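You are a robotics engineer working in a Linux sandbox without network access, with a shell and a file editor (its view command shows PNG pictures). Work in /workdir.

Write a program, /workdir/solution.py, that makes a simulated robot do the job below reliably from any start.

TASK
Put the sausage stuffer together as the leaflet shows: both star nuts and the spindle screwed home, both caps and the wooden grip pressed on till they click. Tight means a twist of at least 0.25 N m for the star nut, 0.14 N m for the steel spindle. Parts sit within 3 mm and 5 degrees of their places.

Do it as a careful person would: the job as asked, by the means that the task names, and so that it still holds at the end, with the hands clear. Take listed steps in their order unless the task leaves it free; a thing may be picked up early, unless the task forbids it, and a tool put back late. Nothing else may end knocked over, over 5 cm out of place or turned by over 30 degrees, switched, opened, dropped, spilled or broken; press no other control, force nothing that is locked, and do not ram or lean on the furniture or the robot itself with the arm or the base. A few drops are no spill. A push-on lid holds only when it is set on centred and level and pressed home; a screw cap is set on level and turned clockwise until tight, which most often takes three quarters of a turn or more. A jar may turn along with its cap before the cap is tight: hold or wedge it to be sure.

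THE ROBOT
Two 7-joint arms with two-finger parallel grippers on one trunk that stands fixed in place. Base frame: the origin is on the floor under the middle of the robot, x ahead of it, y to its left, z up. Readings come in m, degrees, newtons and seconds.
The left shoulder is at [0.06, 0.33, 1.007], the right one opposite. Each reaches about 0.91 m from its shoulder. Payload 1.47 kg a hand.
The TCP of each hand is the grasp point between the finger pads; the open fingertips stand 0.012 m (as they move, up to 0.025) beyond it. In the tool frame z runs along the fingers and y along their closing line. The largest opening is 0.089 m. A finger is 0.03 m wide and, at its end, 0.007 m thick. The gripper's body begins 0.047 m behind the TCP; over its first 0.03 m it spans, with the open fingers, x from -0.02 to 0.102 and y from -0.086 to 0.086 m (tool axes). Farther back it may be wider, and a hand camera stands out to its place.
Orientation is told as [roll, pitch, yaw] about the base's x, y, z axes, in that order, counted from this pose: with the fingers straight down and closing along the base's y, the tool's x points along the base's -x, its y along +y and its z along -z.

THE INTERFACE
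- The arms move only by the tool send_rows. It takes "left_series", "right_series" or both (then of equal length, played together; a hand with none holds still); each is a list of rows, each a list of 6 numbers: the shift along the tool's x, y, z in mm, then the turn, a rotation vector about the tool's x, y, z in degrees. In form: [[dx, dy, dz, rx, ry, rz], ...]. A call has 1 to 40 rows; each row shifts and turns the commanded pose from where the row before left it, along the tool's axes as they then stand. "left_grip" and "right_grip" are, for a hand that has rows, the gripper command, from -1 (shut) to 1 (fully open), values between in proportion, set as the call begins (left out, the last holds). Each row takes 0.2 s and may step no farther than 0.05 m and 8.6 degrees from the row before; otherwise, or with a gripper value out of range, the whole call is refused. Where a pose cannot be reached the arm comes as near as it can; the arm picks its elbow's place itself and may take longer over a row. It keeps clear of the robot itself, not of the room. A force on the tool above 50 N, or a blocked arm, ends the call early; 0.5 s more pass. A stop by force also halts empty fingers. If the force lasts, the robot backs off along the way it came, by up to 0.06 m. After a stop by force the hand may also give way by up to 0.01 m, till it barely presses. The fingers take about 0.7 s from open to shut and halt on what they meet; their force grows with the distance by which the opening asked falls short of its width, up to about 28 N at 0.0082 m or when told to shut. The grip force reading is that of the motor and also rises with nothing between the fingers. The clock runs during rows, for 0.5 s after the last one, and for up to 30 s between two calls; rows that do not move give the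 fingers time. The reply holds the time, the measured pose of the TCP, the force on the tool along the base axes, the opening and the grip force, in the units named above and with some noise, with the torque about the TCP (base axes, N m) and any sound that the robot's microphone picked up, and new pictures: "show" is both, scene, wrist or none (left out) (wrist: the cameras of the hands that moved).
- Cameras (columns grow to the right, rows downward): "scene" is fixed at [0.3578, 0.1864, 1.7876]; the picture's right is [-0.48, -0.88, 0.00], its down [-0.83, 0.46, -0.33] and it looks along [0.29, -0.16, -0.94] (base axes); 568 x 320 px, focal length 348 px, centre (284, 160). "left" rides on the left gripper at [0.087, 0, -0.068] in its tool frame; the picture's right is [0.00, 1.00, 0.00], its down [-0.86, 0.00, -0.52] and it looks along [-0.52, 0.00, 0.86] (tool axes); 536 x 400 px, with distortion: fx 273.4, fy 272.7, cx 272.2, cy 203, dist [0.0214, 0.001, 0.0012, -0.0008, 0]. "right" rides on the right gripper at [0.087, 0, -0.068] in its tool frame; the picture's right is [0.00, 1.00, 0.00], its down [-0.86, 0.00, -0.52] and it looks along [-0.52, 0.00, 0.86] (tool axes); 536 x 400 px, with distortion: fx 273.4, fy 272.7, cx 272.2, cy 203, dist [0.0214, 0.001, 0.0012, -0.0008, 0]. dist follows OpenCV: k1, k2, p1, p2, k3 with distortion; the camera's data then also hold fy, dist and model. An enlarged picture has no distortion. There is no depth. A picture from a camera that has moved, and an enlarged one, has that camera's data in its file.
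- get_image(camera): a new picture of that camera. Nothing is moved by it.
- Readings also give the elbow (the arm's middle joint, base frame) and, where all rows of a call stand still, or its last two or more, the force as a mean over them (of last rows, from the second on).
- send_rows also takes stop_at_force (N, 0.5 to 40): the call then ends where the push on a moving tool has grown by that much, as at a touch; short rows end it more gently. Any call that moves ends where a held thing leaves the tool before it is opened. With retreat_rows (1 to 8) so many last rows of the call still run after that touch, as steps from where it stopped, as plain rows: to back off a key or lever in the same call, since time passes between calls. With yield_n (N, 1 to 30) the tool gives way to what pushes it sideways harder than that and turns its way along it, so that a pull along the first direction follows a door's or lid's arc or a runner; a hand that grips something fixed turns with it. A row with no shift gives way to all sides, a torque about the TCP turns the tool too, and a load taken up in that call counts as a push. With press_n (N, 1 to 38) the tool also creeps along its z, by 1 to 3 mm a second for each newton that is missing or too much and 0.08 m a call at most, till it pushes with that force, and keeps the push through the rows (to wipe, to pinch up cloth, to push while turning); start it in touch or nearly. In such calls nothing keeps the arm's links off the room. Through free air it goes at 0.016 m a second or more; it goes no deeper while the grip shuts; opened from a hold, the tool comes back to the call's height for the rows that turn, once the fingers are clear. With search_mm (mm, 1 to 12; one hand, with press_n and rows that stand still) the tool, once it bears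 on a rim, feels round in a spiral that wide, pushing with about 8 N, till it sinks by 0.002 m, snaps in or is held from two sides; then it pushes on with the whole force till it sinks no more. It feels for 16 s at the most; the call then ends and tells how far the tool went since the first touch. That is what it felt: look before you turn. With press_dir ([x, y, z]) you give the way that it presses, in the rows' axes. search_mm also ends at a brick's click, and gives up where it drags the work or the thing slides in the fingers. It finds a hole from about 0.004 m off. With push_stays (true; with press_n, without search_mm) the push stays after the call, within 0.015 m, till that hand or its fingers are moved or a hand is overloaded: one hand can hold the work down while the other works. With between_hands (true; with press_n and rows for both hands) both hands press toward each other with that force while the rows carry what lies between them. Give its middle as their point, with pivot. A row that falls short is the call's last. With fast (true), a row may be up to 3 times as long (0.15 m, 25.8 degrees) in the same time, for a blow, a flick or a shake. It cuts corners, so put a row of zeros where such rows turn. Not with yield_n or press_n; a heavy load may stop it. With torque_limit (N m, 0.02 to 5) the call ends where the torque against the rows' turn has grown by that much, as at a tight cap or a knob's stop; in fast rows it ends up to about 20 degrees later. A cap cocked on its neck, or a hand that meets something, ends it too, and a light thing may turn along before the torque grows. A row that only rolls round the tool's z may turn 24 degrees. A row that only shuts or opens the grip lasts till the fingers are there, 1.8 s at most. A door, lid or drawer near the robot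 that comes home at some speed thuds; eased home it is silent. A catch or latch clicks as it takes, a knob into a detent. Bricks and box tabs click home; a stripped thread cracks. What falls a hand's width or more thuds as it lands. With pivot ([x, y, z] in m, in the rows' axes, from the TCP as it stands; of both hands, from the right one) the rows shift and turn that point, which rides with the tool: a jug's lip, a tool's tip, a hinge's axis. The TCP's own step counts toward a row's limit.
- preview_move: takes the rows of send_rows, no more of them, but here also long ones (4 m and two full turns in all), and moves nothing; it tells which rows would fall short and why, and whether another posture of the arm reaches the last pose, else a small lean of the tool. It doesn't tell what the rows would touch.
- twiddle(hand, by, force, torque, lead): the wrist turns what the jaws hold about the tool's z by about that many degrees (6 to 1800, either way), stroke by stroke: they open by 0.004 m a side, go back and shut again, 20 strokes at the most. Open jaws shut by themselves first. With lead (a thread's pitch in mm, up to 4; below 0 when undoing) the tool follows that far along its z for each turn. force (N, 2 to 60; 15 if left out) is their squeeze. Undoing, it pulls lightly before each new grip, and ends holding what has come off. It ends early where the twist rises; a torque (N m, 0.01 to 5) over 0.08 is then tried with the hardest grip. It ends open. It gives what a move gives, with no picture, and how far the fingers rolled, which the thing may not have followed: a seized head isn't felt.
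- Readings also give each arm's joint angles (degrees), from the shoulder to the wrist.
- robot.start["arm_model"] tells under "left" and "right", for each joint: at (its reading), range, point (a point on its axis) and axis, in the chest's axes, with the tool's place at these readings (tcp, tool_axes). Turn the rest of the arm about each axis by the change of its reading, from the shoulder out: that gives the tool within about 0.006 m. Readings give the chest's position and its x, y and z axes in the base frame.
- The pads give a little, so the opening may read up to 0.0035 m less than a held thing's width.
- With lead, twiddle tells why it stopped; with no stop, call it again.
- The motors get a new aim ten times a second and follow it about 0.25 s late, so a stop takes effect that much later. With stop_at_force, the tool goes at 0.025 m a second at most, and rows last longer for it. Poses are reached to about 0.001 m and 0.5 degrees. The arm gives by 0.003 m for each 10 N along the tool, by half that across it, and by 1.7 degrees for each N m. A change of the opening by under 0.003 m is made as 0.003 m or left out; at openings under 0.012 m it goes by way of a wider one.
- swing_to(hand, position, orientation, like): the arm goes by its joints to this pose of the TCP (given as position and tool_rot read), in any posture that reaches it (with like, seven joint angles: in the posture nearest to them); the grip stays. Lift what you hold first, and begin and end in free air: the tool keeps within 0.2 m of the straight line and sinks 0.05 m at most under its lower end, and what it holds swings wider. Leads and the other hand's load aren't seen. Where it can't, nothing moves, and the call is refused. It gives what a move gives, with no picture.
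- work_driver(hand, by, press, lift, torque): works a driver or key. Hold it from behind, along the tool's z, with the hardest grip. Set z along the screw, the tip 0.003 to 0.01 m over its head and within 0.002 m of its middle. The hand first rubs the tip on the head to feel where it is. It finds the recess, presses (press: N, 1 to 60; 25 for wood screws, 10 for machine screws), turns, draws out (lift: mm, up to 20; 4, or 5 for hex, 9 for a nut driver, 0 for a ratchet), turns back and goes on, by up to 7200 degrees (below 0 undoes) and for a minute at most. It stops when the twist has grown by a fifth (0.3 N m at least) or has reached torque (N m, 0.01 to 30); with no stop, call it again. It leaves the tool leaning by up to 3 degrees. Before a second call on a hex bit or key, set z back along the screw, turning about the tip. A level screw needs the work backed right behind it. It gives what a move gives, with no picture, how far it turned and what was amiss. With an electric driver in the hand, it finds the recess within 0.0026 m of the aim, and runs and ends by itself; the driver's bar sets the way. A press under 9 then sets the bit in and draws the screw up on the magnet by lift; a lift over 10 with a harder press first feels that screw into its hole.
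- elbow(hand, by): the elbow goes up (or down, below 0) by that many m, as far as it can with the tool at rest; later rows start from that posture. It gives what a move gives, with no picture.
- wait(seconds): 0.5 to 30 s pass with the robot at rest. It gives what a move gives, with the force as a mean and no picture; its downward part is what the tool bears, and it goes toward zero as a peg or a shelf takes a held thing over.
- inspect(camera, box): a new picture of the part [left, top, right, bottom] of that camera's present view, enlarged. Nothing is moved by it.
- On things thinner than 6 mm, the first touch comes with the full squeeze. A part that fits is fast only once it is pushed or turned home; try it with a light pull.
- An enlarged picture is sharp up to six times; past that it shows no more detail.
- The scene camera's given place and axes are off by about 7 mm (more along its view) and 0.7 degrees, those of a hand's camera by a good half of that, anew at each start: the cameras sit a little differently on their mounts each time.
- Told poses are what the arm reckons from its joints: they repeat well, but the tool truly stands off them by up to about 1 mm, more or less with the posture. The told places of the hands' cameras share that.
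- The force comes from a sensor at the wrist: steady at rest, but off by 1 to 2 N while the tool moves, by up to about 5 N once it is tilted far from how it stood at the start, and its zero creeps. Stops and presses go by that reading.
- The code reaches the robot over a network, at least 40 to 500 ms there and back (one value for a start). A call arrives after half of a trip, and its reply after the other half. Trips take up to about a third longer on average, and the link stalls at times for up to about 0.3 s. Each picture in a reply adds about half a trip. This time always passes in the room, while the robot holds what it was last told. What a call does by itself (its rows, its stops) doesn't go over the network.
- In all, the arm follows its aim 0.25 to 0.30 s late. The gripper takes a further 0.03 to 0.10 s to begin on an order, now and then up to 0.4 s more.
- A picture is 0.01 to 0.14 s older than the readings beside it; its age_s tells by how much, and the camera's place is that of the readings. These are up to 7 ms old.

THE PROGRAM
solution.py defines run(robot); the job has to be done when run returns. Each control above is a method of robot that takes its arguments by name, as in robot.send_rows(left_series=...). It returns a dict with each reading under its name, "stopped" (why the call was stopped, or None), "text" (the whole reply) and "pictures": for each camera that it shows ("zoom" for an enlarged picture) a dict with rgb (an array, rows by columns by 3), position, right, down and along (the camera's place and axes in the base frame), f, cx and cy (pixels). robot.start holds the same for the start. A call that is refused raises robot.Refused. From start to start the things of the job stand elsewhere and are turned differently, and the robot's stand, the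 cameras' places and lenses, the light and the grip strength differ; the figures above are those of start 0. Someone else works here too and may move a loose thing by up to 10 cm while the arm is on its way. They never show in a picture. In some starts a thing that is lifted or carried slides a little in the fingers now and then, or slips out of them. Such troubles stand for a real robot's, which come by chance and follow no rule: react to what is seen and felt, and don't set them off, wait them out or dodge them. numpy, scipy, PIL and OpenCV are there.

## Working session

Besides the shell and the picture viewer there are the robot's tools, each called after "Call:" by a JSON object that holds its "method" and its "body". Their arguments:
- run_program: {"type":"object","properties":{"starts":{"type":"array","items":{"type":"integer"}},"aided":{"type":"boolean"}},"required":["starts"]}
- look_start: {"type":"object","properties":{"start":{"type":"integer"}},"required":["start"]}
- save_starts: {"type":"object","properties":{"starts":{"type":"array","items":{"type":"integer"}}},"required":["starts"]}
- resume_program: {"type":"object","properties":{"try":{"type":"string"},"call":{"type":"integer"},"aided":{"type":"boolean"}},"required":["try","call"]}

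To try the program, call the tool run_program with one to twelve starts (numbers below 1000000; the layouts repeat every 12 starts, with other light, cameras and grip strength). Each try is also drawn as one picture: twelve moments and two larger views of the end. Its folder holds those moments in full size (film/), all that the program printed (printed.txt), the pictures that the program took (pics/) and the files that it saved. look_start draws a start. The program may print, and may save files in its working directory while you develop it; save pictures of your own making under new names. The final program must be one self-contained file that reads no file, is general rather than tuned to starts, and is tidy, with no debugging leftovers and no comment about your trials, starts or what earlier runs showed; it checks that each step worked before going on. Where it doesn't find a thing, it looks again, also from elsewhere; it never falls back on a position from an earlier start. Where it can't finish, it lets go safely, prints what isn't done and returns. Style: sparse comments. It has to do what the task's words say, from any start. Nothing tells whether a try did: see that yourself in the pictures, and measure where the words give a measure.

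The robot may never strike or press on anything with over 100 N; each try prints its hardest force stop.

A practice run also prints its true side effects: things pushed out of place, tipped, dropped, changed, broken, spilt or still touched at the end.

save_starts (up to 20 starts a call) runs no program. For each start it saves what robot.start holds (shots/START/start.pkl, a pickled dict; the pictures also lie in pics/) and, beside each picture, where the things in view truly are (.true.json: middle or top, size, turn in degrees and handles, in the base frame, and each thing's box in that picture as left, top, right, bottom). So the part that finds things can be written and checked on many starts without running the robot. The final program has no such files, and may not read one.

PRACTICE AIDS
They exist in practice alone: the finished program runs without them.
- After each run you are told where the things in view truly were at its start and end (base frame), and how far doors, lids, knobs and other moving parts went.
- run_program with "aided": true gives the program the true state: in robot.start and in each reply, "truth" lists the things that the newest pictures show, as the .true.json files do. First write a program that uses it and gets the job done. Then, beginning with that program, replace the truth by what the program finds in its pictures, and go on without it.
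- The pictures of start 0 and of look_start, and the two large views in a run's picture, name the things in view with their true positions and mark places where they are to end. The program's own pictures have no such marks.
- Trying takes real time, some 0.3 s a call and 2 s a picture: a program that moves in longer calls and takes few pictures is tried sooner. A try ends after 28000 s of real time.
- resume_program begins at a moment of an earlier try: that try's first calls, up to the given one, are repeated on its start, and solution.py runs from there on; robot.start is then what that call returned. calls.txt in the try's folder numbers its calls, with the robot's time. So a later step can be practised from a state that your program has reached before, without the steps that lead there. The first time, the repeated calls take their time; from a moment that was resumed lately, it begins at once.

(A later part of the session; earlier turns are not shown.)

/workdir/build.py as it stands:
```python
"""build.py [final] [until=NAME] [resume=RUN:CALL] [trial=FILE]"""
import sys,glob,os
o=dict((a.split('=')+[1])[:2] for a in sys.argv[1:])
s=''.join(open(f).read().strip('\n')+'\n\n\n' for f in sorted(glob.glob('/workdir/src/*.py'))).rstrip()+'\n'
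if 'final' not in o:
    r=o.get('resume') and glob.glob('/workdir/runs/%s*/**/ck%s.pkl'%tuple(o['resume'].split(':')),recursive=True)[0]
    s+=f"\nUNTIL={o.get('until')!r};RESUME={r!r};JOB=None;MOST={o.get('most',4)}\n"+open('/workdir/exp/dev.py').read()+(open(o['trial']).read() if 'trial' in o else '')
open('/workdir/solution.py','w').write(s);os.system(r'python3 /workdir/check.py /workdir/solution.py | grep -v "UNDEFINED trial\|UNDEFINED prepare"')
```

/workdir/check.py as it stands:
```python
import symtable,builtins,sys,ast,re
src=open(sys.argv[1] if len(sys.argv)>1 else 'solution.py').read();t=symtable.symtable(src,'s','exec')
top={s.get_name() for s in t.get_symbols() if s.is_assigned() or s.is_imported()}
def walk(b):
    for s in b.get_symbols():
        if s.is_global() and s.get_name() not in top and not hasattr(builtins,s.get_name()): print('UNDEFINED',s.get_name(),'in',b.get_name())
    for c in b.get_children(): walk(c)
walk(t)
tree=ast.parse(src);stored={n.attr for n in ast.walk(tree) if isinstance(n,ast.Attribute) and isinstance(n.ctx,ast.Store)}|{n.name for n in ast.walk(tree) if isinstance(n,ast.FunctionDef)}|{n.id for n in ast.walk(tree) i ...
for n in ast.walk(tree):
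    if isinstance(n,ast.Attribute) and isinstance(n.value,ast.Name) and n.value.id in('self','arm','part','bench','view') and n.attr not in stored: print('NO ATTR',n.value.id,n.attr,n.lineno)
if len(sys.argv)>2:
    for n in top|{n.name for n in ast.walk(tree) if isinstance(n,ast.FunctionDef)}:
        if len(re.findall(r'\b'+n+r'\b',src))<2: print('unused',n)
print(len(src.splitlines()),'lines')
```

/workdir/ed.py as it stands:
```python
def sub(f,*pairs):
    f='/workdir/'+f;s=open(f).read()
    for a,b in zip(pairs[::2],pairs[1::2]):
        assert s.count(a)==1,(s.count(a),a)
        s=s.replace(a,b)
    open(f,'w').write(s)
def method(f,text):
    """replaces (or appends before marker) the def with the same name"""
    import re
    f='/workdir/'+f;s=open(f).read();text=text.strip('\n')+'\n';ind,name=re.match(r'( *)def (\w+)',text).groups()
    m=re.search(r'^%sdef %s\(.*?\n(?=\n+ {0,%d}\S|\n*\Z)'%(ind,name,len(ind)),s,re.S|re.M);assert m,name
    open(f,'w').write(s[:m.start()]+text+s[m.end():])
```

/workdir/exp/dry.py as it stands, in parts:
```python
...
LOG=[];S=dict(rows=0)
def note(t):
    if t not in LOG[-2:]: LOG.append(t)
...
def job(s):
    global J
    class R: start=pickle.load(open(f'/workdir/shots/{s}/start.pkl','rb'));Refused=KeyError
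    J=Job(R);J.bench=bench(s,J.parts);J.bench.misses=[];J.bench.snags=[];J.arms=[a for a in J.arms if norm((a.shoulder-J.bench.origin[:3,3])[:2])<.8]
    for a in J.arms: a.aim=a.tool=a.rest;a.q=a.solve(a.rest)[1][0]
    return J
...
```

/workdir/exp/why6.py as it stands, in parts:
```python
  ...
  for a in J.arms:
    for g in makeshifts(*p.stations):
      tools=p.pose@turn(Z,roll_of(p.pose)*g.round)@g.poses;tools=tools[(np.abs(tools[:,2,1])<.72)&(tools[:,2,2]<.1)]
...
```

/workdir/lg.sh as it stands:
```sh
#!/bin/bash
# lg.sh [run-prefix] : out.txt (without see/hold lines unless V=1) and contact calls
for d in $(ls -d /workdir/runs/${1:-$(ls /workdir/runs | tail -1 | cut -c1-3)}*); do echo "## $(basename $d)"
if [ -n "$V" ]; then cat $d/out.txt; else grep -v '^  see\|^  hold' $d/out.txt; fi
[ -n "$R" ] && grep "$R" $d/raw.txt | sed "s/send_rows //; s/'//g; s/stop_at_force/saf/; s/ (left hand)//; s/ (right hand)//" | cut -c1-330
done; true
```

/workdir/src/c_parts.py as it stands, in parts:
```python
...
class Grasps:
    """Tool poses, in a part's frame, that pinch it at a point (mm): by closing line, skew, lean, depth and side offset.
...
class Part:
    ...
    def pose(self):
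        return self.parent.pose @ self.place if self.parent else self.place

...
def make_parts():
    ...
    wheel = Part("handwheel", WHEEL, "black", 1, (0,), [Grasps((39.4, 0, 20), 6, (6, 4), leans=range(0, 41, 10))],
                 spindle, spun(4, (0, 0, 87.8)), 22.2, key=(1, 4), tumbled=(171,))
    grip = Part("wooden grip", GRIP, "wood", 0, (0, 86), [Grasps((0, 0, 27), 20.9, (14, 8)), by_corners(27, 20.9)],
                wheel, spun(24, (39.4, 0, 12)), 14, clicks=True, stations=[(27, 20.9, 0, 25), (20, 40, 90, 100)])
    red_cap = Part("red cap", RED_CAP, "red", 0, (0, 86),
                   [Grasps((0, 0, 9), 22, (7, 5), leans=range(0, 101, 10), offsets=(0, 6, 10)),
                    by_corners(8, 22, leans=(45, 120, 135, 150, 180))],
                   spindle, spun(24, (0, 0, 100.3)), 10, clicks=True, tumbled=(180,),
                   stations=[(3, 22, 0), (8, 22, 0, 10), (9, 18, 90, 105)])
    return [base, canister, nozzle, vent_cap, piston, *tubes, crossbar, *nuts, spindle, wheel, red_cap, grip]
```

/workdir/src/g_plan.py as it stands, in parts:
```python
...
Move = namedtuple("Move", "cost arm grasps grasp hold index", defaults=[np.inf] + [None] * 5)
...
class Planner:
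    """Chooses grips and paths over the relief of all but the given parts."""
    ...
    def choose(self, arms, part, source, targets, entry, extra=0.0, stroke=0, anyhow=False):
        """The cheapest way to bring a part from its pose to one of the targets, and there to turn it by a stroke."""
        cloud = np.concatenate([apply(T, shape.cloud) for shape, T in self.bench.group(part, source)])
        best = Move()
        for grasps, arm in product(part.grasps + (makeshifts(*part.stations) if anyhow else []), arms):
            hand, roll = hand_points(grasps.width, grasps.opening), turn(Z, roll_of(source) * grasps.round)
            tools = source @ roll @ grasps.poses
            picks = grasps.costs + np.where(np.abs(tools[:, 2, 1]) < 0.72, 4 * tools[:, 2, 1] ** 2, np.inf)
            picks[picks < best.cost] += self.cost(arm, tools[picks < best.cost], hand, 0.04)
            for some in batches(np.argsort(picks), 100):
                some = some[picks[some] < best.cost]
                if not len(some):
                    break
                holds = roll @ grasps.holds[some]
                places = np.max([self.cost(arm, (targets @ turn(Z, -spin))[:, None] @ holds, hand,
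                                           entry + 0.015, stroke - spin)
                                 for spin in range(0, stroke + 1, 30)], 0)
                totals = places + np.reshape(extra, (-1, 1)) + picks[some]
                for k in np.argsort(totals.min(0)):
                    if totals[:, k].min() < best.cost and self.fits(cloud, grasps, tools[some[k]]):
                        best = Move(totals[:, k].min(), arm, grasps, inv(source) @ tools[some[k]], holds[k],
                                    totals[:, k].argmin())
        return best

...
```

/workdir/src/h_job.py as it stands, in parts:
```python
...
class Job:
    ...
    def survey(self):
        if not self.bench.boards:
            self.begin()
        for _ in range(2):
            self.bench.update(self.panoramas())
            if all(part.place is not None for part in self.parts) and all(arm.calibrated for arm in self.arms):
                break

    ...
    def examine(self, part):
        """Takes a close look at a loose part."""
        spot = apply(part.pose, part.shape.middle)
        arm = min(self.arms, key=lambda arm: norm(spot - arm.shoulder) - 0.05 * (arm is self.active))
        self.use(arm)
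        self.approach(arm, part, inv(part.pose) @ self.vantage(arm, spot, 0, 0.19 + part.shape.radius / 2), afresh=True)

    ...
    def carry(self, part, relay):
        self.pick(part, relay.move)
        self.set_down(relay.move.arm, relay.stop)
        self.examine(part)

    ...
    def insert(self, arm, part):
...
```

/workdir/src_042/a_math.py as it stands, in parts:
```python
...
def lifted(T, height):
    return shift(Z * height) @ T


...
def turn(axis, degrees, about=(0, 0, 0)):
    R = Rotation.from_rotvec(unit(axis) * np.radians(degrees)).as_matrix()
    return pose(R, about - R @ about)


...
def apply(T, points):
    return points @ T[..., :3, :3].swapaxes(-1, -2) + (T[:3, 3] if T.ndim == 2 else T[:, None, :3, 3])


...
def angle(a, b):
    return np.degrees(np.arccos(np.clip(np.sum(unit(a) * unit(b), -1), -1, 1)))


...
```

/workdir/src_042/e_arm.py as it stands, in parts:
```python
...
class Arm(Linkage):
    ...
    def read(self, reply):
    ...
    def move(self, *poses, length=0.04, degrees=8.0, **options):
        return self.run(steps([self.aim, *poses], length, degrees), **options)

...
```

View /workdir/v/a.png

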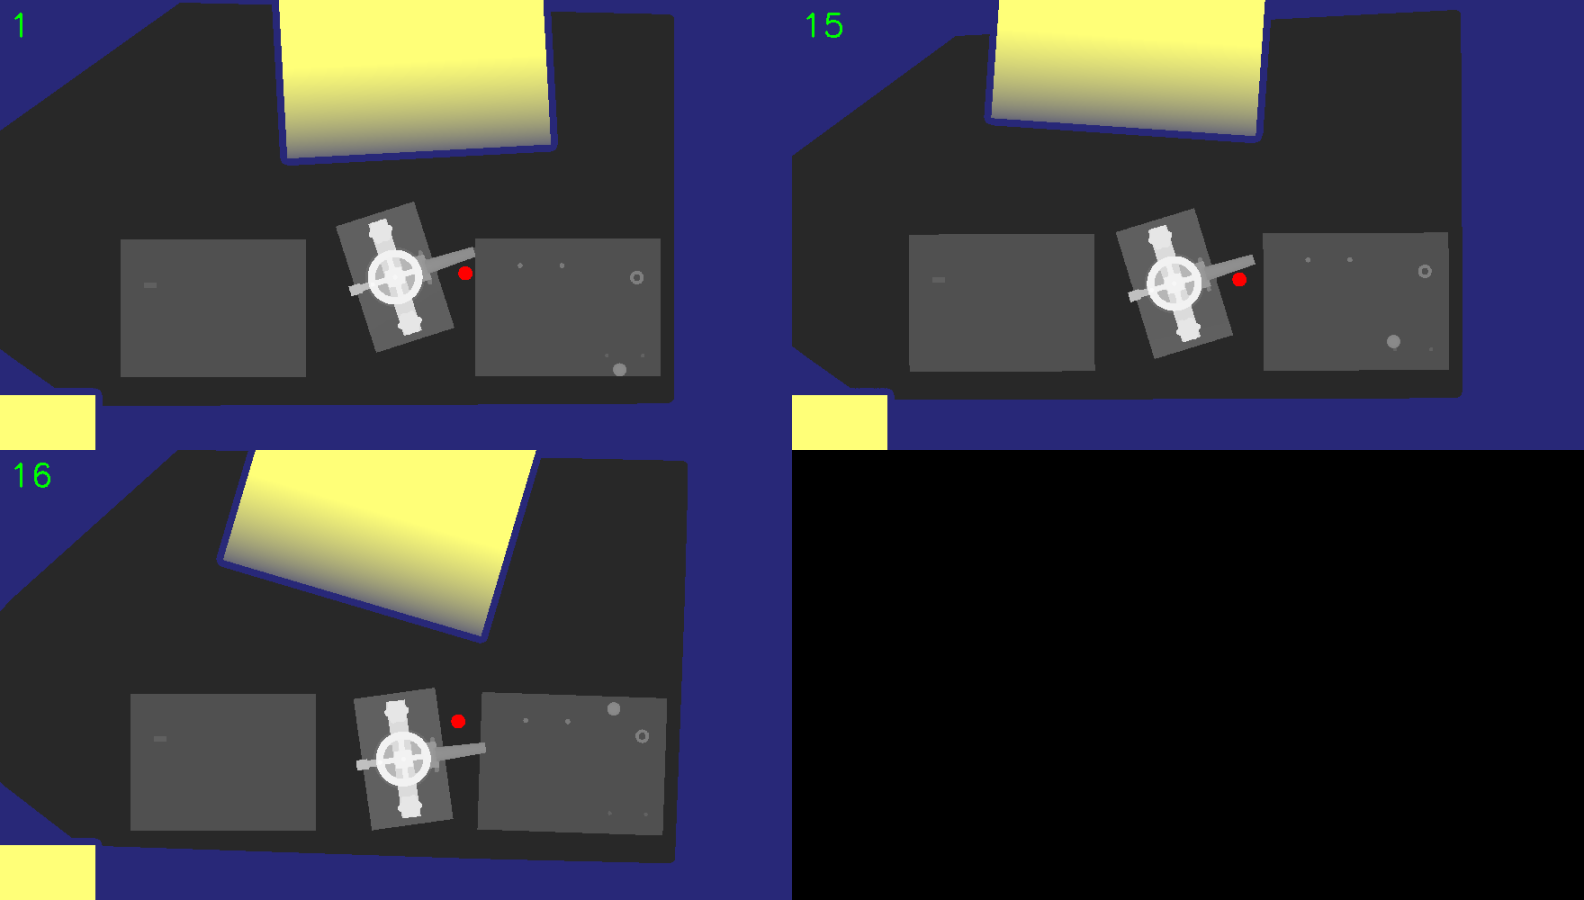

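```bash
cd /workdir && export OMP_NUM_THREADS=1 OPENBLAS_NUM_THREADS=1 && cat > /tmp/e.py <<'EOF'
import sys; sys.path.insert(0,'/workdir')
from ed import *
method('src/c_parts.py','''
def makeshifts(quarters, *stations):
    """Shallow grips for a part that lies awkwardly, tipped by so many quarter turns. A station is height, width, skews."""
    leans = (range(0, 61, 15), range(45, 136, 15), range(120, 181, 15))[quarters]
    return [Grasps((0, 0, z), width, (5, 2.5), range(0, 360, 10), leans, (0, 5, 9, 12), 3, 6 + skew % 90 / 20, skew)
            for z, width, *skews in stations for skew in skews]
''')
sub('src/c_parts.py','stations=[(3, 22, 0), (8, 22, 0, 10), (9, 18, 90, 105)]','stations=[(3, 22, 0, 10), (8, 22, 0, 10), (13, 22, 0), (9, 18, 90, 105)]')
sub('src/g_plan.py','''        best = Move()
        for grasps, arm in product(part.grasps + (makeshifts(*part.stations) if anyhow else []), arms):''','''        best, quarters = Move(), round(angle(source[:3, 2], Z) / 90)
        for grasps, arm in product(part.grasps + (makeshifts(quarters, *part.stations) if anyhow else []), arms):''')
sub('exp/why6.py','makeshifts(*p.stations)','makeshifts(round(angle(p.pose[:3,2],Z)/90),*p.stations)')
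EOF
python3 /tmp/e.py; sed -n 104,114p src/c_parts.py; (PART=12 TILT=180 timeout 300 python3 exp/mc.py 1,15,16,9,20,22,23,24,25,26,27) & (PART=12 TILT=86 timeout 300 python3 exp/mc.py 30 60 > /tmp/o2.txt); wait; cat /tmp/o2.txt
```

```text
        end_on = angle((self.poses @ MOUNT)[:, :3, 3] - mm(*point), Z) < 12
        self.costs += end_on * (point[2] / 50) ** 2


@lru_cache(1)
def makeshifts(quarters, *stations):
    """Shallow grips for a part that lies awkwardly, tipped by so many quarter turns. A station is height, width, skews."""
    leans = (range(0, 61, 15), range(45, 136, 15), range(120, 181, 15))[quarters]
    return [Grasps((0, 0, z), width, (5, 2.5), range(0, 360, 10), leans, (0, 5, 9, 12), 3, 6 + skew % 90 / 20, skew)
            for z, width, *skews in stations for skew in skews]

1 L5 drop [  54. -116.  729.] tilt 180 to -152 |red  r107.5 t0 w22s0 set0 r16.1 t60 set34 r4.3 t6 in80 (50s) 50s
15 L11 drop [ 43. -87. 729.] tilt 180 to 80 |red  l108.2 t10 w22s10 !ARM(straddle 96) !ARM(pick 99) set0 l18.8 t30 w22s0 set64 swing l4.6 t6 in80 (60s) 60s
16 L6 drop [  57. -105.  729.] tilt 180 to -54 |red  r108.0 t18 w22s10 set15 r15.6 t60 set34 r4.5 t16 in70 (102s) 102s
9 L5 drop [  90. -175.  737.] tilt 180 to -33 |red  r18.6 t30 w22s0 set64 r4.3 t6 in80 (40s) 40s
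20 L10 drop [-36. -87. 729.] tilt 180 to -5 |red  r20.6 t30 w22s0 set64 l4.9 t6 in80 (25s) 25s
22 L9 drop [  34. -129.  729.] tilt 180 to -74 |red  r22.2 t60 w22s0 swing set34 l4.9 t6 in80 18s
30 L1 drop [  51. -137.  737.] tilt 95 to 172 |red  r16.2 t11 w18s0 set11 l4.3 t6 in80 17s
31 L6 drop [ -67. -225.  739.] tilt 90 to -98 |red  r5.2 t10 in80 2s
32 L10 drop [141. -74. 731.] tilt 90 to -119 |red  r21.3 t46 w22s0 set42 r4.8 t6 in80 13s
33 L10 drop [-87.  26. 731.] tilt 90 to -165 |red  r17.1 t0 w18s0 set4 l4.6 t6 in80 18s
34 L0 drop [ 140. -176.  731.] tilt 90 to -172 |red  r17.9 t18 w22s0 set15 r4.7 t6 in80 13s
35 L1 drop [ -88. -296.  739.] tilt 90 to 147 |red  r5.2 t10 in80 4s
36 L4 drop [-118. -131.  731.] tilt 90 to -45 |red  l11.8 t10 set6 l4.2 t6 in80 (29s) 29s
37 L1 drop [ -16. -165.  739.] tilt 90 to 66 |red  l9.3 t0 set4 l4.5 t6 in80 (34s) 34s
38 L2 drop [  14. -353.  739.] tilt 90 to 158 |red  r5.3 t10 in80 5s
39 L11 drop [ -10. -110.  731.] tilt 90 to 38 |red  l16.9 t7 w18s15 !ARM(travel 92) !ARM(hover 84) !ARM(straddle 68) !ARM(pick 72) set6 l4.5 t6 in80 13s
40 L6 drop [  65. -128.  731.] tilt 90 to 120 |red  r19.9 t10 w18s15 set11 l4.3 t6 in80 12s
41 L7 drop [-153. -104.  731.] tilt 90 to 121 |red  r5.0 t10 in80 3s
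42 L1 drop [  60. -115.  731.] tilt 90 to 46 |red  r22.6 t46 w22s0 set50 swing l4.6 t6 in80 14s
43 L6 drop [  15. -251.  739.] tilt 90 to 149 |red  r5.1 t10 in80 2s
44 L8 drop [118. -51. 731.] tilt 90 to 7 |red  !!no hand reaches the red cap 5s
45 L11 drop [ -24. -116.  731.] tilt 90 to 102 |red  l15.9 t30 set34 l4.6 t6 in80 13s
46 L6 drop [ -63. -329.  739.] tilt 90 to -178 |red  r6.4 t10 in80 2s
47 L1 drop [  29. -214.  739.] tilt 90 to 156 |red  r5.3 t10 in80 2s
48 L1 drop [-31. -75. 731.] tilt 90 to -83 |red  l17.4 t0 w18s0 set4 r4.7 t6 in80 18s
49 L0 drop [-109. -467.  738.] tilt 88 to -175 |red  r5.6 t8 in80 3s
50 L9 drop [  45. -167.  739.] tilt 90 to -7 |red  r13.1 t15 set16 l4.7 t6 in80 22s
51 L4 drop [ -80. -334.  739.] tilt 90 to -3 |red  r5.7 t10 swing in80 5s
52 L11 drop [  32. -148.  739.] tilt 90 to -39 |red  l4.9 t10 in80 2s
53 L9 drop [  91. -188.  739.] tilt 90 to -2 |red  r10.3 t10 set14 l4.4 t6 in80 17s
54 L3 drop [-127. -148.  734.] tilt 69 to -6 |red  l5.5 t1 in70 2s
55 L11 drop [ -79. -190.  739.] tilt 90 to -64 |red  l4.9 t10 swing in80 3s
56 L4 drop [-115. -284.  739.] tilt 90 to -148 |red  l4.8 t10 in80 3s
57 L0 drop [ -14. -151.  738.] tilt 72 to -99 |red  r4.7 t2 swing in70 5s
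```

```bash
cd /workdir && grep -H "TROUBLE" runs/*/out.txt | grep -i "slip\|slid\|fingers" | sed 's/ read:.*<\(.*\)<.*fit:.*/ \1/; s/runs\///; s/\/out.txt:TROUBLE//' | cut -c1-140; grep -H "slip\|slid" runs/04[24]*/printed.txt | cut -c6-
```

```text
027_start134 the piston slipped out of the fingers  offer:1515 
027_start135 the crossbar has slid too far in the fingers offer:1518 < fit:1644
027_start135 the spindle has slid too far in the fingers offer:1518 < fit:1644
027_start138 the canister is not in the fingers as it was measure_hold:1401 < pick:1453 < fit:1643
028_start148 the nozzle slipped out of the fingers  offer:1583 
028_start152 the nozzle slid in the fingers pick:1520 < fit:1718
028_start152 the tube slipped out of the fingers  insert:1636 
029_start167 the nozzle slipped out of the fingers  offer:1661 
031_start176 the tube slipped out of the fingers  offer:1705 
031_start176 the red cap slipped out of the fingers  offer:1705 
031_start179 the handwheel slipped out of the fingers  offer:1705 
031_start179 the red cap slipped out of the fingers  offer:1705 
032_start181 the piston slipped out of the fingers  make_steady:1677 
032_start181 the crossbar slipped out of the fingers  pick:1637 
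032_start184 the canister slid in the fingers pick:1640 < fit:1848
032_start185 the crossbar slipped out of the fingers  offer:1709 
032_start186 the nozzle slipped out of the fingers  offer:1709 
032_start186 the tube slipped out of the fingers  insert:1768 
032_start189 the piston slipped out of the fingers  offer:1709 
032_start190 the crossbar slipped out of the fingers  offer:1709 
034_start195 the nozzle has slid too far in the fingers offer:1741 < fit:1878
034_start195 the handwheel slipped out of the fingers  offer:1738 
036_start211 the spindle slid in the fingers pick:1691 < fit:1901
036_start211 the red cap slipped out of the fingers  offer:1760 
036_start211 the red cap slipped out of the fingers  plan:1753 
037_start225 the canister slid in the fingers pick:1691 < fit:1901
037_start225 the tube slipped out of the fingers  offer:1760 
037_start227 the piston slipped out of the fingers  offer:1760 
037_start227 the red cap slipped out of the fingers  offer:1760 
040_start231 the nozzle slipped out of the fingers  offer:1763 
040_start231 the spindle slid in the fingers pick:1694 < fit:1914
040_start231 the red cap slid in the fingers pick:1694 < carry:1723 < plan:1756 < fit:1913
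040_start236 the nozzle slipped out of the fingers  offer:1763 
040_start236 the tube slipped out of the fingers  offer:1763 
040_start236 the wooden grip slipped out of the fingers  offer:1763 
041_start234 the vent cap slipped out of the fingers  jaws:902 
042_start240/printed.txt:Looking again: the vent cap slipped out of the fingers
042_start240/printed.txt:Looking again: the red cap slipped out of the fingers
042_start243/printed.txt:Looking again: the nozzle slipped out of the fingers
044_start247/printed.txt:Looking again: the vent cap slipped out of the fingers
044_start247/printed.txt:Looking again: the vent cap slid in the fingers
044_start247/printed.txt:Looking again: the vent cap slipped out of the fingers
044_start247/printed.txt:Looking again: the tube slipped out of the fingers
044_start247/printed.txt:Looking again: the red cap slipped out of the fingers
044_start251/printed.txt:Looking again: the piston slipped out of the fingers
044_start251/printed.txt:Looking again: the tube slid in the fingers
```

```bash
cd /workdir && for r in 031_start179 034_start195; do grep -A14 "TROUBLE the handwheel" runs/$r/out.txt | cut -c1-170; echo; done; for r in 032_start181 032_start185 032_start190; do grep -A5 "TROUBLE the crossbar" runs/$r/out.txt | cut -c1-170; done; cat exp/t_drop.py
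```

```text
TROUBLE the handwheel slipped out of the fingers read:816 < run:843 < move:856 < glide:859 < travel:1457 < approach:1532 < offer:1705 < fit:1845
== ck 693 trouble [1764s]
 let_go 693 2 
mount left [-0.1 -1.5 -4.1] [-0.4 -5.  -2.9] 0.90
survey r83 missing [] off []
== ck 732 fit handwheel [1815s]
  see handwheel r84 0.68 0.66 [ 0.   0.9 -0.1] err [-0.1  1.3 -0.3] tilt 0.0/0 yaw 53.7/54
 pick handwheel left cost 0.5 tilt 0 call 739
  see handwheel r85 0.61 0.61 [-0.1 -0.2 -0. ] err [ 0.   0.6 -0.3] tilt 0.0/0 yaw 53.8/54
  hold r86 0.66 w5.6 [0.2 0.1 0.8] [ 0.  -0.   0.1] err [-1.   0.3 -1. ] tilt 0.2/0 yaw 53.7/54
  hold r87 0.65 w5.6 [-0.1  0.   0.1] [ 0.1 -0.2  0.1] err [-0.8  1.1 -0.8] tilt 0.3/1 yaw 46.5/46
  hold r88 0.64 w5.6 [-0.1  0.1  0.2] [ 0.  -0.1 -0.2] err [-0.7  1.4 -0.6] tilt 0.2/0 yaw 47.2/47
  see spindle r89 0.54 0.54 [ 0.  -0.2  0. ] err [-0.5  1.1 -0.1] tilt 0.0/0 yaw -132.6/137
== ck 765 insert handwheel [1883s]
 lower calls 765 1 off [-0.1  0.5  0.5]

TROUBLE the handwheel slipped out of the fingers read:834 < run:861 < move:874 < glide:877 < travel:1487 < approach:1562 < offer:1738 < fit:1878
== ck 814 trouble [1779s]
 let_go 814 2 
mount left [ 0.8  1.5 -9.6] [-1.6 -0.8 -4.3] 0.89
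survey r94 missing [] off []
== ck 853 fit handwheel [1831s]
  see handwheel r95 0.62 0.57 [ 0.2  0.1 -0. ] 
 pick handwheel left cost 0.2 tilt 0 call 859
  see handwheel r96 0.61 0.58 [-0.1  0.  -0. ] 
  hold r97 0.67 w6.0 [-0.2 -0.2  0.4] [-0.1 -0.3 -0.4] 
  hold r98 0.64 w6.0 [-0.   0.   0.3] [-0.  -0.3 -0.2] 
  hold r99 0.63 w6.0 [-0.  0.  0.] [ 0.1 -0.1  0.2] 
  see spindle r100 0.58 0.45 [-0.   0.2  0. ] 
== ck 884 insert handwheel [1883s]
 lower calls 884 1 off [0.5 0.3 0.5]

TROUBLE the crossbar slipped out of the fingers read:817 < run:844 < move:857 < glide:860 < pick:1637 < fit:1848
== ck 446 trouble [923s]
 let_go 446 2 
mount right [ 0.4 -3.2 -6.4] [-3.6  1.5 -1.6] 0.92
mount left [ 0.7 -1.4  0.6] [-0.5 -0.5 -5.3] 0.85
survey r59 missing [] off []
TROUBLE the crossbar slipped out of the fingers read:817 < run:844 < move:857 < glide:860 < travel:1458 < approach:1533 < offer:1709 < fit:1849
== ck 505 trouble [995s]
 let_go 505 2 
 swing right 514 1 True
 swing right 540 1 True
mount right [ 0.5 -3.   2.4] [ 7.5 -0.3 -7. ] 0.91
TROUBLE the crossbar slipped out of the fingers read:817 < run:844 < move:857 < glide:860 < travel:1458 < approach:1533 < offer:1709 < fit:1849
== ck 418 trouble [950s]
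 let_go 418 2 
mount right [ 2.1  2.3 -8.7] [-5.  -5.7 -0.6] 0.92
mount left [-0.3  0.5 -0. ] [-6.1 -8.1 -6. ] 0.83
survey r56 missing [] off []
DROPS = []; RNG = np.random.default_rng(int(time.time()))
@wrap(Job, 'offer')
def _(old, j, move, part):
    arm = move.arm
    if len(DROPS) < 3:
        DROPS.append(1)
        j.travel(arm, lifted(shift(level(RNG.random() * 360) * 0.02) @ arm.aim, 0.02) @ turn(X, 25))
        arm.jaws(0.05); arm.jaws(0)
    return old(j, move, part)
```

```bash
cd /workdir && export OMP_NUM_THREADS=1 OPENBLAS_NUM_THREADS=1 && cat > exp/t_flip.py <<'EOF'

def flipping(j, index, wants):
    p = j.parts[index]; p.upset = True; j.examine(p)
    for want in wants:
        pl = Planner(j.bench, p); was = p.tilts, p.tumbled; p.tilts, p.tumbled = (want,), ()
        if want == 180:
            old = pl.stops; pl.stops = lambda *a: (lifted(s, 0.003) for s in old(*a))
        for k in range(6):
            relay = pl.relay(j.arms, p, lambda T: 0.0)
            if relay.move.arm or p.pose[2, 2] < .7: break
            p.place = p.pose @ turn(Z, 60)
        p.tilts, p.tumbled = was
        j.carry(p, relay)
        P('FLIP wanted', want, 'got', angle(p.pose[:3, 2], Z).round(), 'moved', (apply(p.pose, p.shape.middle) - apply(relay.stop, p.shape.middle)) * 1e3)
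def assemble(j):
    j.survey()
    lying = j.parts[12].pose[2, 2] < .7
    flipping(j, *((12, (180, 86, 180, 86)) if lying else (8, (90, 180, 90, 0))))
    return []
Job.assemble = assemble
EOF
cat > /tmp/d.py <<'EOF'
__name__='x';exec(open('/workdir/exp/dry.py').read());P=lambda *a:note(str(a));exec(open('/workdir/exp/t_flip.py').read())
for s in map(int,sys.argv[1:]):
    job(s);LOG.clear()
    try: J.assemble()
    except Trouble as e: note(str(e))
    print(s,*LOG)
EOF
python3 /tmp/d.py 7 3 & python3 /tmp/d.py 1; wait
```

```text
1 r6.8 t60 set30 ('FLIP wanted', 90, 'got', np.float64(90.0), 'moved', array([0., 0., 0.])) r5.8 t30 set60 ('FLIP wanted', 180, 'got', np.float64(180.0), 'moved', array([0., 0., 0.])) r5.3 t30 set60 swing ('FLIP wanted', 90, 'got', np.float64(90.0), 'moved', array([0., 0., 0.])) r7.3 t30 set60 swing ('FLIP wanted', 0, 'got', np.float64(0.0), 'moved', array([0., 0., 0.]))
7 no hand reaches the red cap
3 l14.3 t30 w22s0 set60 ('FLIP wanted', 180, 'got', np.float64(180.0), 'moved', array([0., 0., 0.])) l6.5 t60 set34 ('FLIP wanted', 86, 'got', np.float64(86.0), 'moved', array([0., 0., 0.])) l13.3 t34 w22s10 set60 swing ('FLIP wanted', 180, 'got', np.float64(180.0), 'moved', array([0., 0., 0.])) l11.2 t61 w22s10 set34 ('FLIP wanted', 86, 'got', np.float64(86.0), 'moved', array([0., 0., 0.]))
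```

```bash
cd /workdir && sed -i 's/(12, (180, 86, 180, 86))/(12, (86, 180, 86, 180, 86)[len(j.arms) < 2:])/' exp/t_flip.py && python3 build.py trial=exp/t_flip.py
```

```text
2157 lines
```

Call:
{"method": "run_program", "body": {"starts": [7,3,1], "aided": true}}

```text
start 7: the program ran to its end; ended at 214 s after 83 calls; force stops 0; side effects: none; picture: runs/045_start7/film.png
truly, at the start (base frame, m): stuffer base middle [0.738, 0.11, 0.805], turned -105.0 degrees; filled canister middle [0.692, 0.411, 0.778], turned -88.0 degrees; white nozzle middle [0.766, 0.508, 0.738], turned 68.0 degrees; white piston middle [0.563, 0.294, 0.746], turned -167.0 degrees; green crossbar middle [0.652, -0.132, 0.744], turned 86.0 degrees; spacer tube middle [0.73, -0.105, 0.793], turned -90.0 degrees; spacer tube middle [0.73, -0.175, 0.793], turned -90.0 degrees; black handwheel middle [0.592, 0.509, 0.741], turned -88.0 degrees; star nut middle [0.729, -0.051, 0.738], turned 84.0 degrees; star nut middle [0.546, -0.102, 0.738], turned -55.0 degrees; yellow vent cap middle [0.693, -0.262, 0.741], turned -19.0 degrees; steel spindle middle [0.632, -0.293, 0.741], turned -94.0 degrees; red wheel cap middle [0.527, -0.042, 0.731], turned -89.0 degrees; wooden grip middle [0.561, -0.29, 0.748], turned -106.0 degrees; press parts board middle [0.66, -0.185, 0.739], turned -90.0 degrees; canister board middle [0.655, 0.41, 0.728], turned -88.0 degrees
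truly, at the end (base frame, m): stuffer base middle [0.738, 0.11, 0.805], turned -105.0 degrees; filled canister middle [0.692, 0.411, 0.778], turned -88.0 degrees; white nozzle middle [0.766, 0.508, 0.738], turned 68.0 degrees; white piston middle [0.563, 0.294, 0.746], turned -167.0 degrees; green crossbar middle [0.652, -0.132, 0.744], turned 86.0 degrees; spacer tube middle [0.73, -0.105, 0.793], turned -90.0 degrees; spacer tube middle [0.73, -0.175, 0.793], turned -90.0 degrees; black handwheel middle [0.592, 0.509, 0.741], turned -88.0 degrees; star nut middle [0.729, -0.051, 0.738], turned 84.0 degrees; star nut middle [0.546, -0.102, 0.738], turned -55.0 degrees; yellow vent cap middle [0.693, -0.262, 0.741], turned -19.0 degrees; steel spindle middle [0.632, -0.293, 0.741], turned -94.0 degrees; red wheel cap middle [0.552, 0.0, 0.731], turned -169.0 degrees; wooden grip middle [0.561, -0.29, 0.748], turned -106.0 degrees; press parts board middle [0.66, -0.185, 0.739], turned -90.0 degrees; leaflet middle [0.986, 0.008, 0.853], turned -90.0 degrees

start 3: the program ran to its end; ended at 100 s after 49 calls; force stops 0; side effects: none; picture: runs/045_start3/film.png
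truly, at the start (base frame, m): stuffer base middle [0.504, 0.512, 0.805], turned 59.0 degrees; filled canister middle [0.277, 0.708, 0.778], turned -45.0 degrees; white nozzle middle [0.22, 0.799, 0.745], turned -45.0 degrees; white piston middle [0.344, 0.599, 0.746], turned -63.0 degrees; green crossbar middle [0.636, 0.29, 0.744], turned -45.0 degrees; spacer tube middle [0.661, 0.371, 0.793], turned -45.0 degrees; spacer tube middle [0.711, 0.322, 0.793], turned -45.0 degrees; black handwheel middle [0.138, 0.711, 0.741], turned -45.0 degrees; star nut middle [0.688, 0.474, 0.73], turned 53.0 degrees; star nut middle [0.552, 0.29, 0.738], turned -105.0 degrees; yellow vent cap middle [0.82, 0.329, 0.733], turned 43.0 degrees; steel spindle middle [0.785, 0.219, 0.783], turned -45.0 degrees; red wheel cap middle [0.597, 0.146, 0.731], turned 127.0 degrees; wooden grip middle [0.684, 0.114, 0.748], turned -1.0 degrees; press parts board middle [0.668, 0.265, 0.739], turned -45.0 degrees; canister board middle [0.251, 0.682, 0.728], turned -45.0 degrees
truly, at the end (base frame, m): stuffer base middle [0.504, 0.512, 0.805], turned 59.0 degrees; filled canister middle [0.277, 0.708, 0.778], turned -45.0 degrees; white nozzle middle [0.22, 0.799, 0.745], turned -45.0 degrees; white piston middle [0.344, 0.599, 0.746], turned -63.0 degrees; green crossbar middle [0.636, 0.29, 0.744], turned -45.0 degrees; spacer tube middle [0.661, 0.371, 0.793], turned -45.0 degrees; spacer tube middle [0.711, 0.322, 0.793], turned -45.0 degrees; black handwheel middle [0.138, 0.711, 0.741], turned -45.0 degrees; star nut middle [0.688, 0.474, 0.73], turned 53.0 degrees; star nut middle [0.552, 0.29, 0.738], turned -105.0 degrees; yellow vent cap middle [0.82, 0.329, 0.733], turned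 43.0 degrees; steel spindle middle [0.785, 0.219, 0.783], turned -45.0 degrees; red wheel cap middle [0.597, 0.146, 0.731], turned 127.0 degrees; wooden grip middle [0.684, 0.114, 0.748], turned -1.0 degrees; press parts board middle [0.668, 0.265, 0.739], turned -45.0 degrees

start 1: the program ran to its end; ended at 394 s after 158 calls; force stops 0; side effects: none; picture: runs/045_start1/film.png
truly, at the start (base frame, m): stuffer base middle [0.727, 0.121, 0.805], turned -91.0 degrees; filled canister middle [0.697, 0.405, 0.778], turned -90.0 degrees; white nozzle middle [0.772, 0.49, 0.738], turned -105.0 degrees; white piston middle [0.557, 0.302, 0.746], turned -2.0 degrees; green crossbar middle [0.655, -0.145, 0.744], turned -90.0 degrees; spacer tube middle [0.73, -0.105, 0.793], turned -90.0 degrees; spacer tube middle [0.73, -0.175, 0.793], turned -90.0 degrees; black handwheel middle [0.6, 0.505, 0.741], turned -90.0 degrees; star nut middle [0.599, -0.02, 0.73], turned 175.0 degrees; star nut middle [0.567, -0.121, 0.738], turned -102.0 degrees; yellow vent cap middle [0.698, -0.201, 0.741], turned -104.0 degrees; steel spindle middle [0.705, -0.26, 0.741], turned 147.0 degrees; red wheel cap middle [0.58, -0.198, 0.737], turned -90.0 degrees; wooden grip middle [0.55, -0.264, 0.748], turned -117.0 degrees; press parts board middle [0.66, -0.185, 0.739], turned -90.0 degrees
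truly, at the end (base frame, m): stuffer base middle [0.727, 0.121, 0.805], turned -91.0 degrees; filled canister middle [0.697, 0.405, 0.778], turned -90.0 degrees; white nozzle middle [0.772, 0.49, 0.738], turned -105.0 degrees; white piston middle [0.557, 0.302, 0.746], turned -2.0 degrees; green crossbar middle [0.655, -0.145, 0.744], turned -90.0 degrees; spacer tube middle [0.73, -0.105, 0.793], turned -90.0 degrees; spacer tube middle [0.73, -0.175, 0.793], turned -90.0 degrees; black handwheel middle [0.6, 0.505, 0.741], turned -90.0 degrees; star nut middle [0.562, 0.007, 0.73], turned -99.0 degrees; star nut middle [0.567, -0.121, 0.738], turned -102.0 degrees; yellow vent cap middle [0.698, -0.201, 0.741], turned -104.0 degrees; steel spindle middle [0.705, -0.26, 0.741], turned 147.0 degrees; red wheel cap middle [0.58, -0.198, 0.737], turned -90.0 degrees; wooden grip middle [0.55, -0.264, 0.748], turned -117.0 degrees; press parts board middle [0.66, -0.185, 0.739], turned -90.0 degrees; leaflet middle [0.957, -0.004, 0.853], turned -82.0 degrees
left []
```

```bash
cd /workdir && python3 build.py final; V=1 ./lg.sh 045 | cut -c1-170
```

```text
1996 lines
## 045_start1
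mount right [-2.8 -0.8  3.4] [4.8 0.8 0.8] 0.92
mount left [-2.7  0.6  7.3] [-1.4  2.  -1. ] 0.86
survey r1 missing [] off []
  see star nut r2 0.67 0.67 [ 0.4 -0.1 -0.1] err [-0.2  0.   0.4] tilt 3.0/3 yaw 25.4/175
 pick star nut left cost 6.5 tilt 63 call 50
 swing left 52 1 True
  see star nut r3 0.66 0.66 [-0.2  0.1 -0. ] err [-1.1 -0.9  0.4] tilt 3.0/3 yaw -95.3/175
  hold r4 0.66 w40.2 [-0.3  0.2  0.6] [-0.4  1.1 -0.7] err [-1.5 -0.7 -0.9] tilt 4.3/3 yaw -95.3/175
  hold r5 0.74 w40.2 [-0.2 -0.1 -0.4] [ 0.3 -1.7 -0.2] err [-1.  -0.3 -1.3] tilt 91.5/91 yaw -131.2/-31
 set_down 66 6 
  see star nut r6 0.77 0.77 [ 3.2 -1.7 -1.4] err [ 0.8  0.2 -0.9] tilt 90.2/90 yaw 151.1/-30
FLIP wanted 90 got 90.0 moved [ 3.3 -1.8 -1.5]
 pick star nut left cost 6.1 tilt 60 call 78
  see star nut r7 0.60 0.60 [-0.4  0.1  0. ] err [ 0.8  0.4 -0.8] tilt 90.2/90 yaw 150.8/-30
  hold r8 0.67 w39.8 [-0.4  0.1 -0.7] [-0.4  0.5  0.4] err [-0.4 -0.6  0.3] tilt 89.6/90 yaw 146.1/-31
  hold r9 0.63 w39.8 [-0.1  0.   0.1] [-0.2 -0.1 -0.1] err [-0.3 -1.1 -0.6] tilt 179.7/180 yaw -126.9/-37
 set_down 92 6 
  see star nut r10 0.64 0.64 [ 2.6 -0.9 -6.1] err [ 2.1 -1.9 -6. ] tilt 180.0/180 yaw 172.5/-37
FLIP wanted 180 got 180.0 moved [ 2.6 -0.9 -6.1]
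 pick star nut right cost 6.5 tilt 60 call 104
  see star nut r11 0.61 0.61 [ 0.3  0.1 -0. ] err [ 1.7 -2.4 -6. ] tilt 180.0/180 yaw 172.3/-37
  hold r12 0.63 w40.2 [0.7 0.1 0.5] [ 0.2  2.7 -0.4] err [-0.2 -0.2 -0. ] tilt 177.4/180 yaw 172.5/-38
  hold r13 0.61 w40.2 [-0.1 -0.1  0. ] [ 0.1 -1.3  0.3] err [-0.2 -0.1 -0.4] tilt 88.4/87 yaw 60.7/-115
 set_down 119 7 
  see star nut r14 0.80 0.80 [ 3.8  1.6 -4.4] err [ 0.3 -0.3 -0.8] tilt 89.7/90 yaw -117.6/-120
FLIP wanted 90 got 90.0 moved [ 3.8  1.7 -4.4]
 pick star nut right cost 14.1 tilt 30 call 132
  see star nut r15 0.58 0.55 [ 0.  -0.1  0. ] err [-0.3  0.2 -0.8] tilt 89.7/90 yaw -117.6/-120
  hold r16 0.64 w39.8 [-0.3  0.1 -0.6] [-0.  -1.2  0.5] err [-0.5  0.  -0.3] tilt 90.9/90 yaw -126.8/-120
  hold r17 0.68 w39.8 [-1.1  0.   2. ] [-0.2  3.  -0.1] err [ 0.7 -0.7 -2. ] tilt 2.9/1 yaw -67.0/-97
 set_down 146 6 
  see star nut r18 0.69 0.69 [-0.5  1.5 -3. ] err [-0.  -0.5  0. ] tilt 0.0/0 yaw -68.6/-99
FLIP wanted 0 got 0.0 moved [-0.5  1.5 -3. ]
LEFT []
end call 158 [445s, cpu 125s, 411 MB]
## 045_start3
mount left [-0.4 -2.8 11.6] [ 7.8 10.9  3.7] 0.87
survey r1 missing [] off []
  see red cap r2 0.65 0.65 [-1.4  0.4 -0.6] err [ 0.  -0.5 -0.1] tilt 86.1/86 yaw -169.0/127
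Trouble('no hand reaches the red cap') hover:1697 < straddle:1705 < pick:1719 < carry:1755 < flipping:2150 < assemble:2155 < run:2133
== ck 49 crash [190s]
end call 49 [190s, cpu 82s, 412 MB]
## 045_start7
mount right [ 1.8  3.3 -2.7] [-1.8  3.5  6.5] 0.92
mount left [ 4.6  0.4 -0.7] [-3.2  5.9 -3.3] 0.83
survey r1 missing [] off []
  see red cap r2 0.60 0.60 [-1.5 -0.1 -2.5] err [-0.4 -0.  -2.1] tilt 86.8/86 yaw -122.3/-89
 pick red cap left cost 0.9 tilt 3 call 50
  see red cap r3 0.53 0.46 [ 0.1  0.1 -0. ] err [-0.7  0.3 -2.2] tilt 86.8/86 yaw -122.2/-89
  hold r4 0.66 w21.5 [ 0.6 -0.   0.2] [ 0.  -0.5 -0.1] err [-1.2  0.2 -2.1] tilt 86.3/86 yaw -125.7/-89
  hold r5 0.68 w21.5 [0.1 0.  0. ] [0.  0.1 0. ] err [-0.6 -0.4 -2.6] tilt 86.2/86 yaw 151.7/-169
 set_down 64 6 
  see red cap r6 0.48 0.48 [-0.3 -1.  -3.1] err [-1.1 -1.1 -0.1] tilt 89.7/86 yaw 3.1/-169
FLIP wanted 86 got 90.0 moved [-0.3 -1.  -3.7]
 pick red cap left cost 11.5 tilt 30 call 76
  see red cap r7 0.30 0.23 [0. 0. 0.] err [-1.4 -1.9 -0.1] tilt 89.7/86 yaw 1.3/-169
Trouble('the red cap is not where it was') measure:1647 < approach:1616 < hover:1701 < straddle:1705 < pick:1719 < carry:1755 < flipping:2150 < assemble:2155 < run:2133
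== ck 83 crash [275s]
end call 83 [275s, cpu 89s, 410 MB]
```

```bash
cd /workdir && export OMP_NUM_THREADS=1 OPENBLAS_NUM_THREADS=1 && cat exp/show.py exp/rm.py; python3 exp/show.py 045_start7:2 045_start7:6 045_start7:7
```

```text
"""show.py run:n[:view] ...  -> v/a.png with the fitted outline"""
exec(open('/workdir/exp/off.py').read())
ims=[]
for a in sys.argv[1:]:
    run,n,*k=a.split(':');b,p,vs,d=rec(run,int(n))
    for q,(fitted,T) in zip(b.parts,d['after']['places']): q.parent,q.place=q.host if fitted else None,T
    arm=[x for x in d['after']['arms'] if x[0]==d['after']['active']][0]
    survey=len(vs)>4
    g=b.others() if survey else b.group(p,arm[3]@arm[6]) if d['held'] is p else [(p.shape,p.pose)]
    for v in ([vs[int(k[0])]] if k else vs): ims.append(draw(v,g,screens=[] if survey or d['held'] is p else b.others(p)+b.group(p,p.pose)[1:]))
sheet(ims,*((2,'v/a.png',(1032,760)) if survey else (min(3,len(ims)),)))
"""re-run recorded measurements/checks with the present code: rm.py run-prefix..."""
exec(open('/workdir/exp/off.py').read())
cv2.setNumThreads(1)
import types
for pre in sys.argv[1:]:
  for run in sorted(glob.glob(f'runs/{pre}*')):
    out=[];t=time.time()
    for f in sorted(glob.glob(run+'/r*_see.pkl')+glob.glob(run+'/r*_over.pkl')):
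        b,p,vs,d=rec(0,os.path.abspath(f));n=os.path.basename(f)[1:4]
        def e(T):
            c=apply(T,p.shape.middle);return min((c-u['centre'] for u in d['truth'] if u['name']==tname(p)),key=norm,default=c*0)*1e3
        if 'over' in f:
            if len(vs)>1: s,T=b.seated(p,vs);out.append(f'{n}{p.name[:4]}:o{s:.2f},{(T-p.host.pose@p.seat)[2,3]*1e3:.1f}')
            continue
        if not(p.parent or any(q.parent is p for q in b.parts)): continue
        j=types.SimpleNamespace(bench=b,active=types.SimpleNamespace(held=d['held']))
        try: Job.measure(j,p,vs);T=p.pose
        except Trouble: out.append(f'{n}{p.name[:4]}:TROUBLE');continue
        for q,(fitted,S) in zip(b.parts,d['after']['places']): q.place=S
        out.append(f'{n}{p.name[:4]}:{norm(e(p.pose)):.1f}>{norm(e(T)):.1f}')
    print(run[5:],*out,f'{time.time()-t:.0f}s',flush=True)
```

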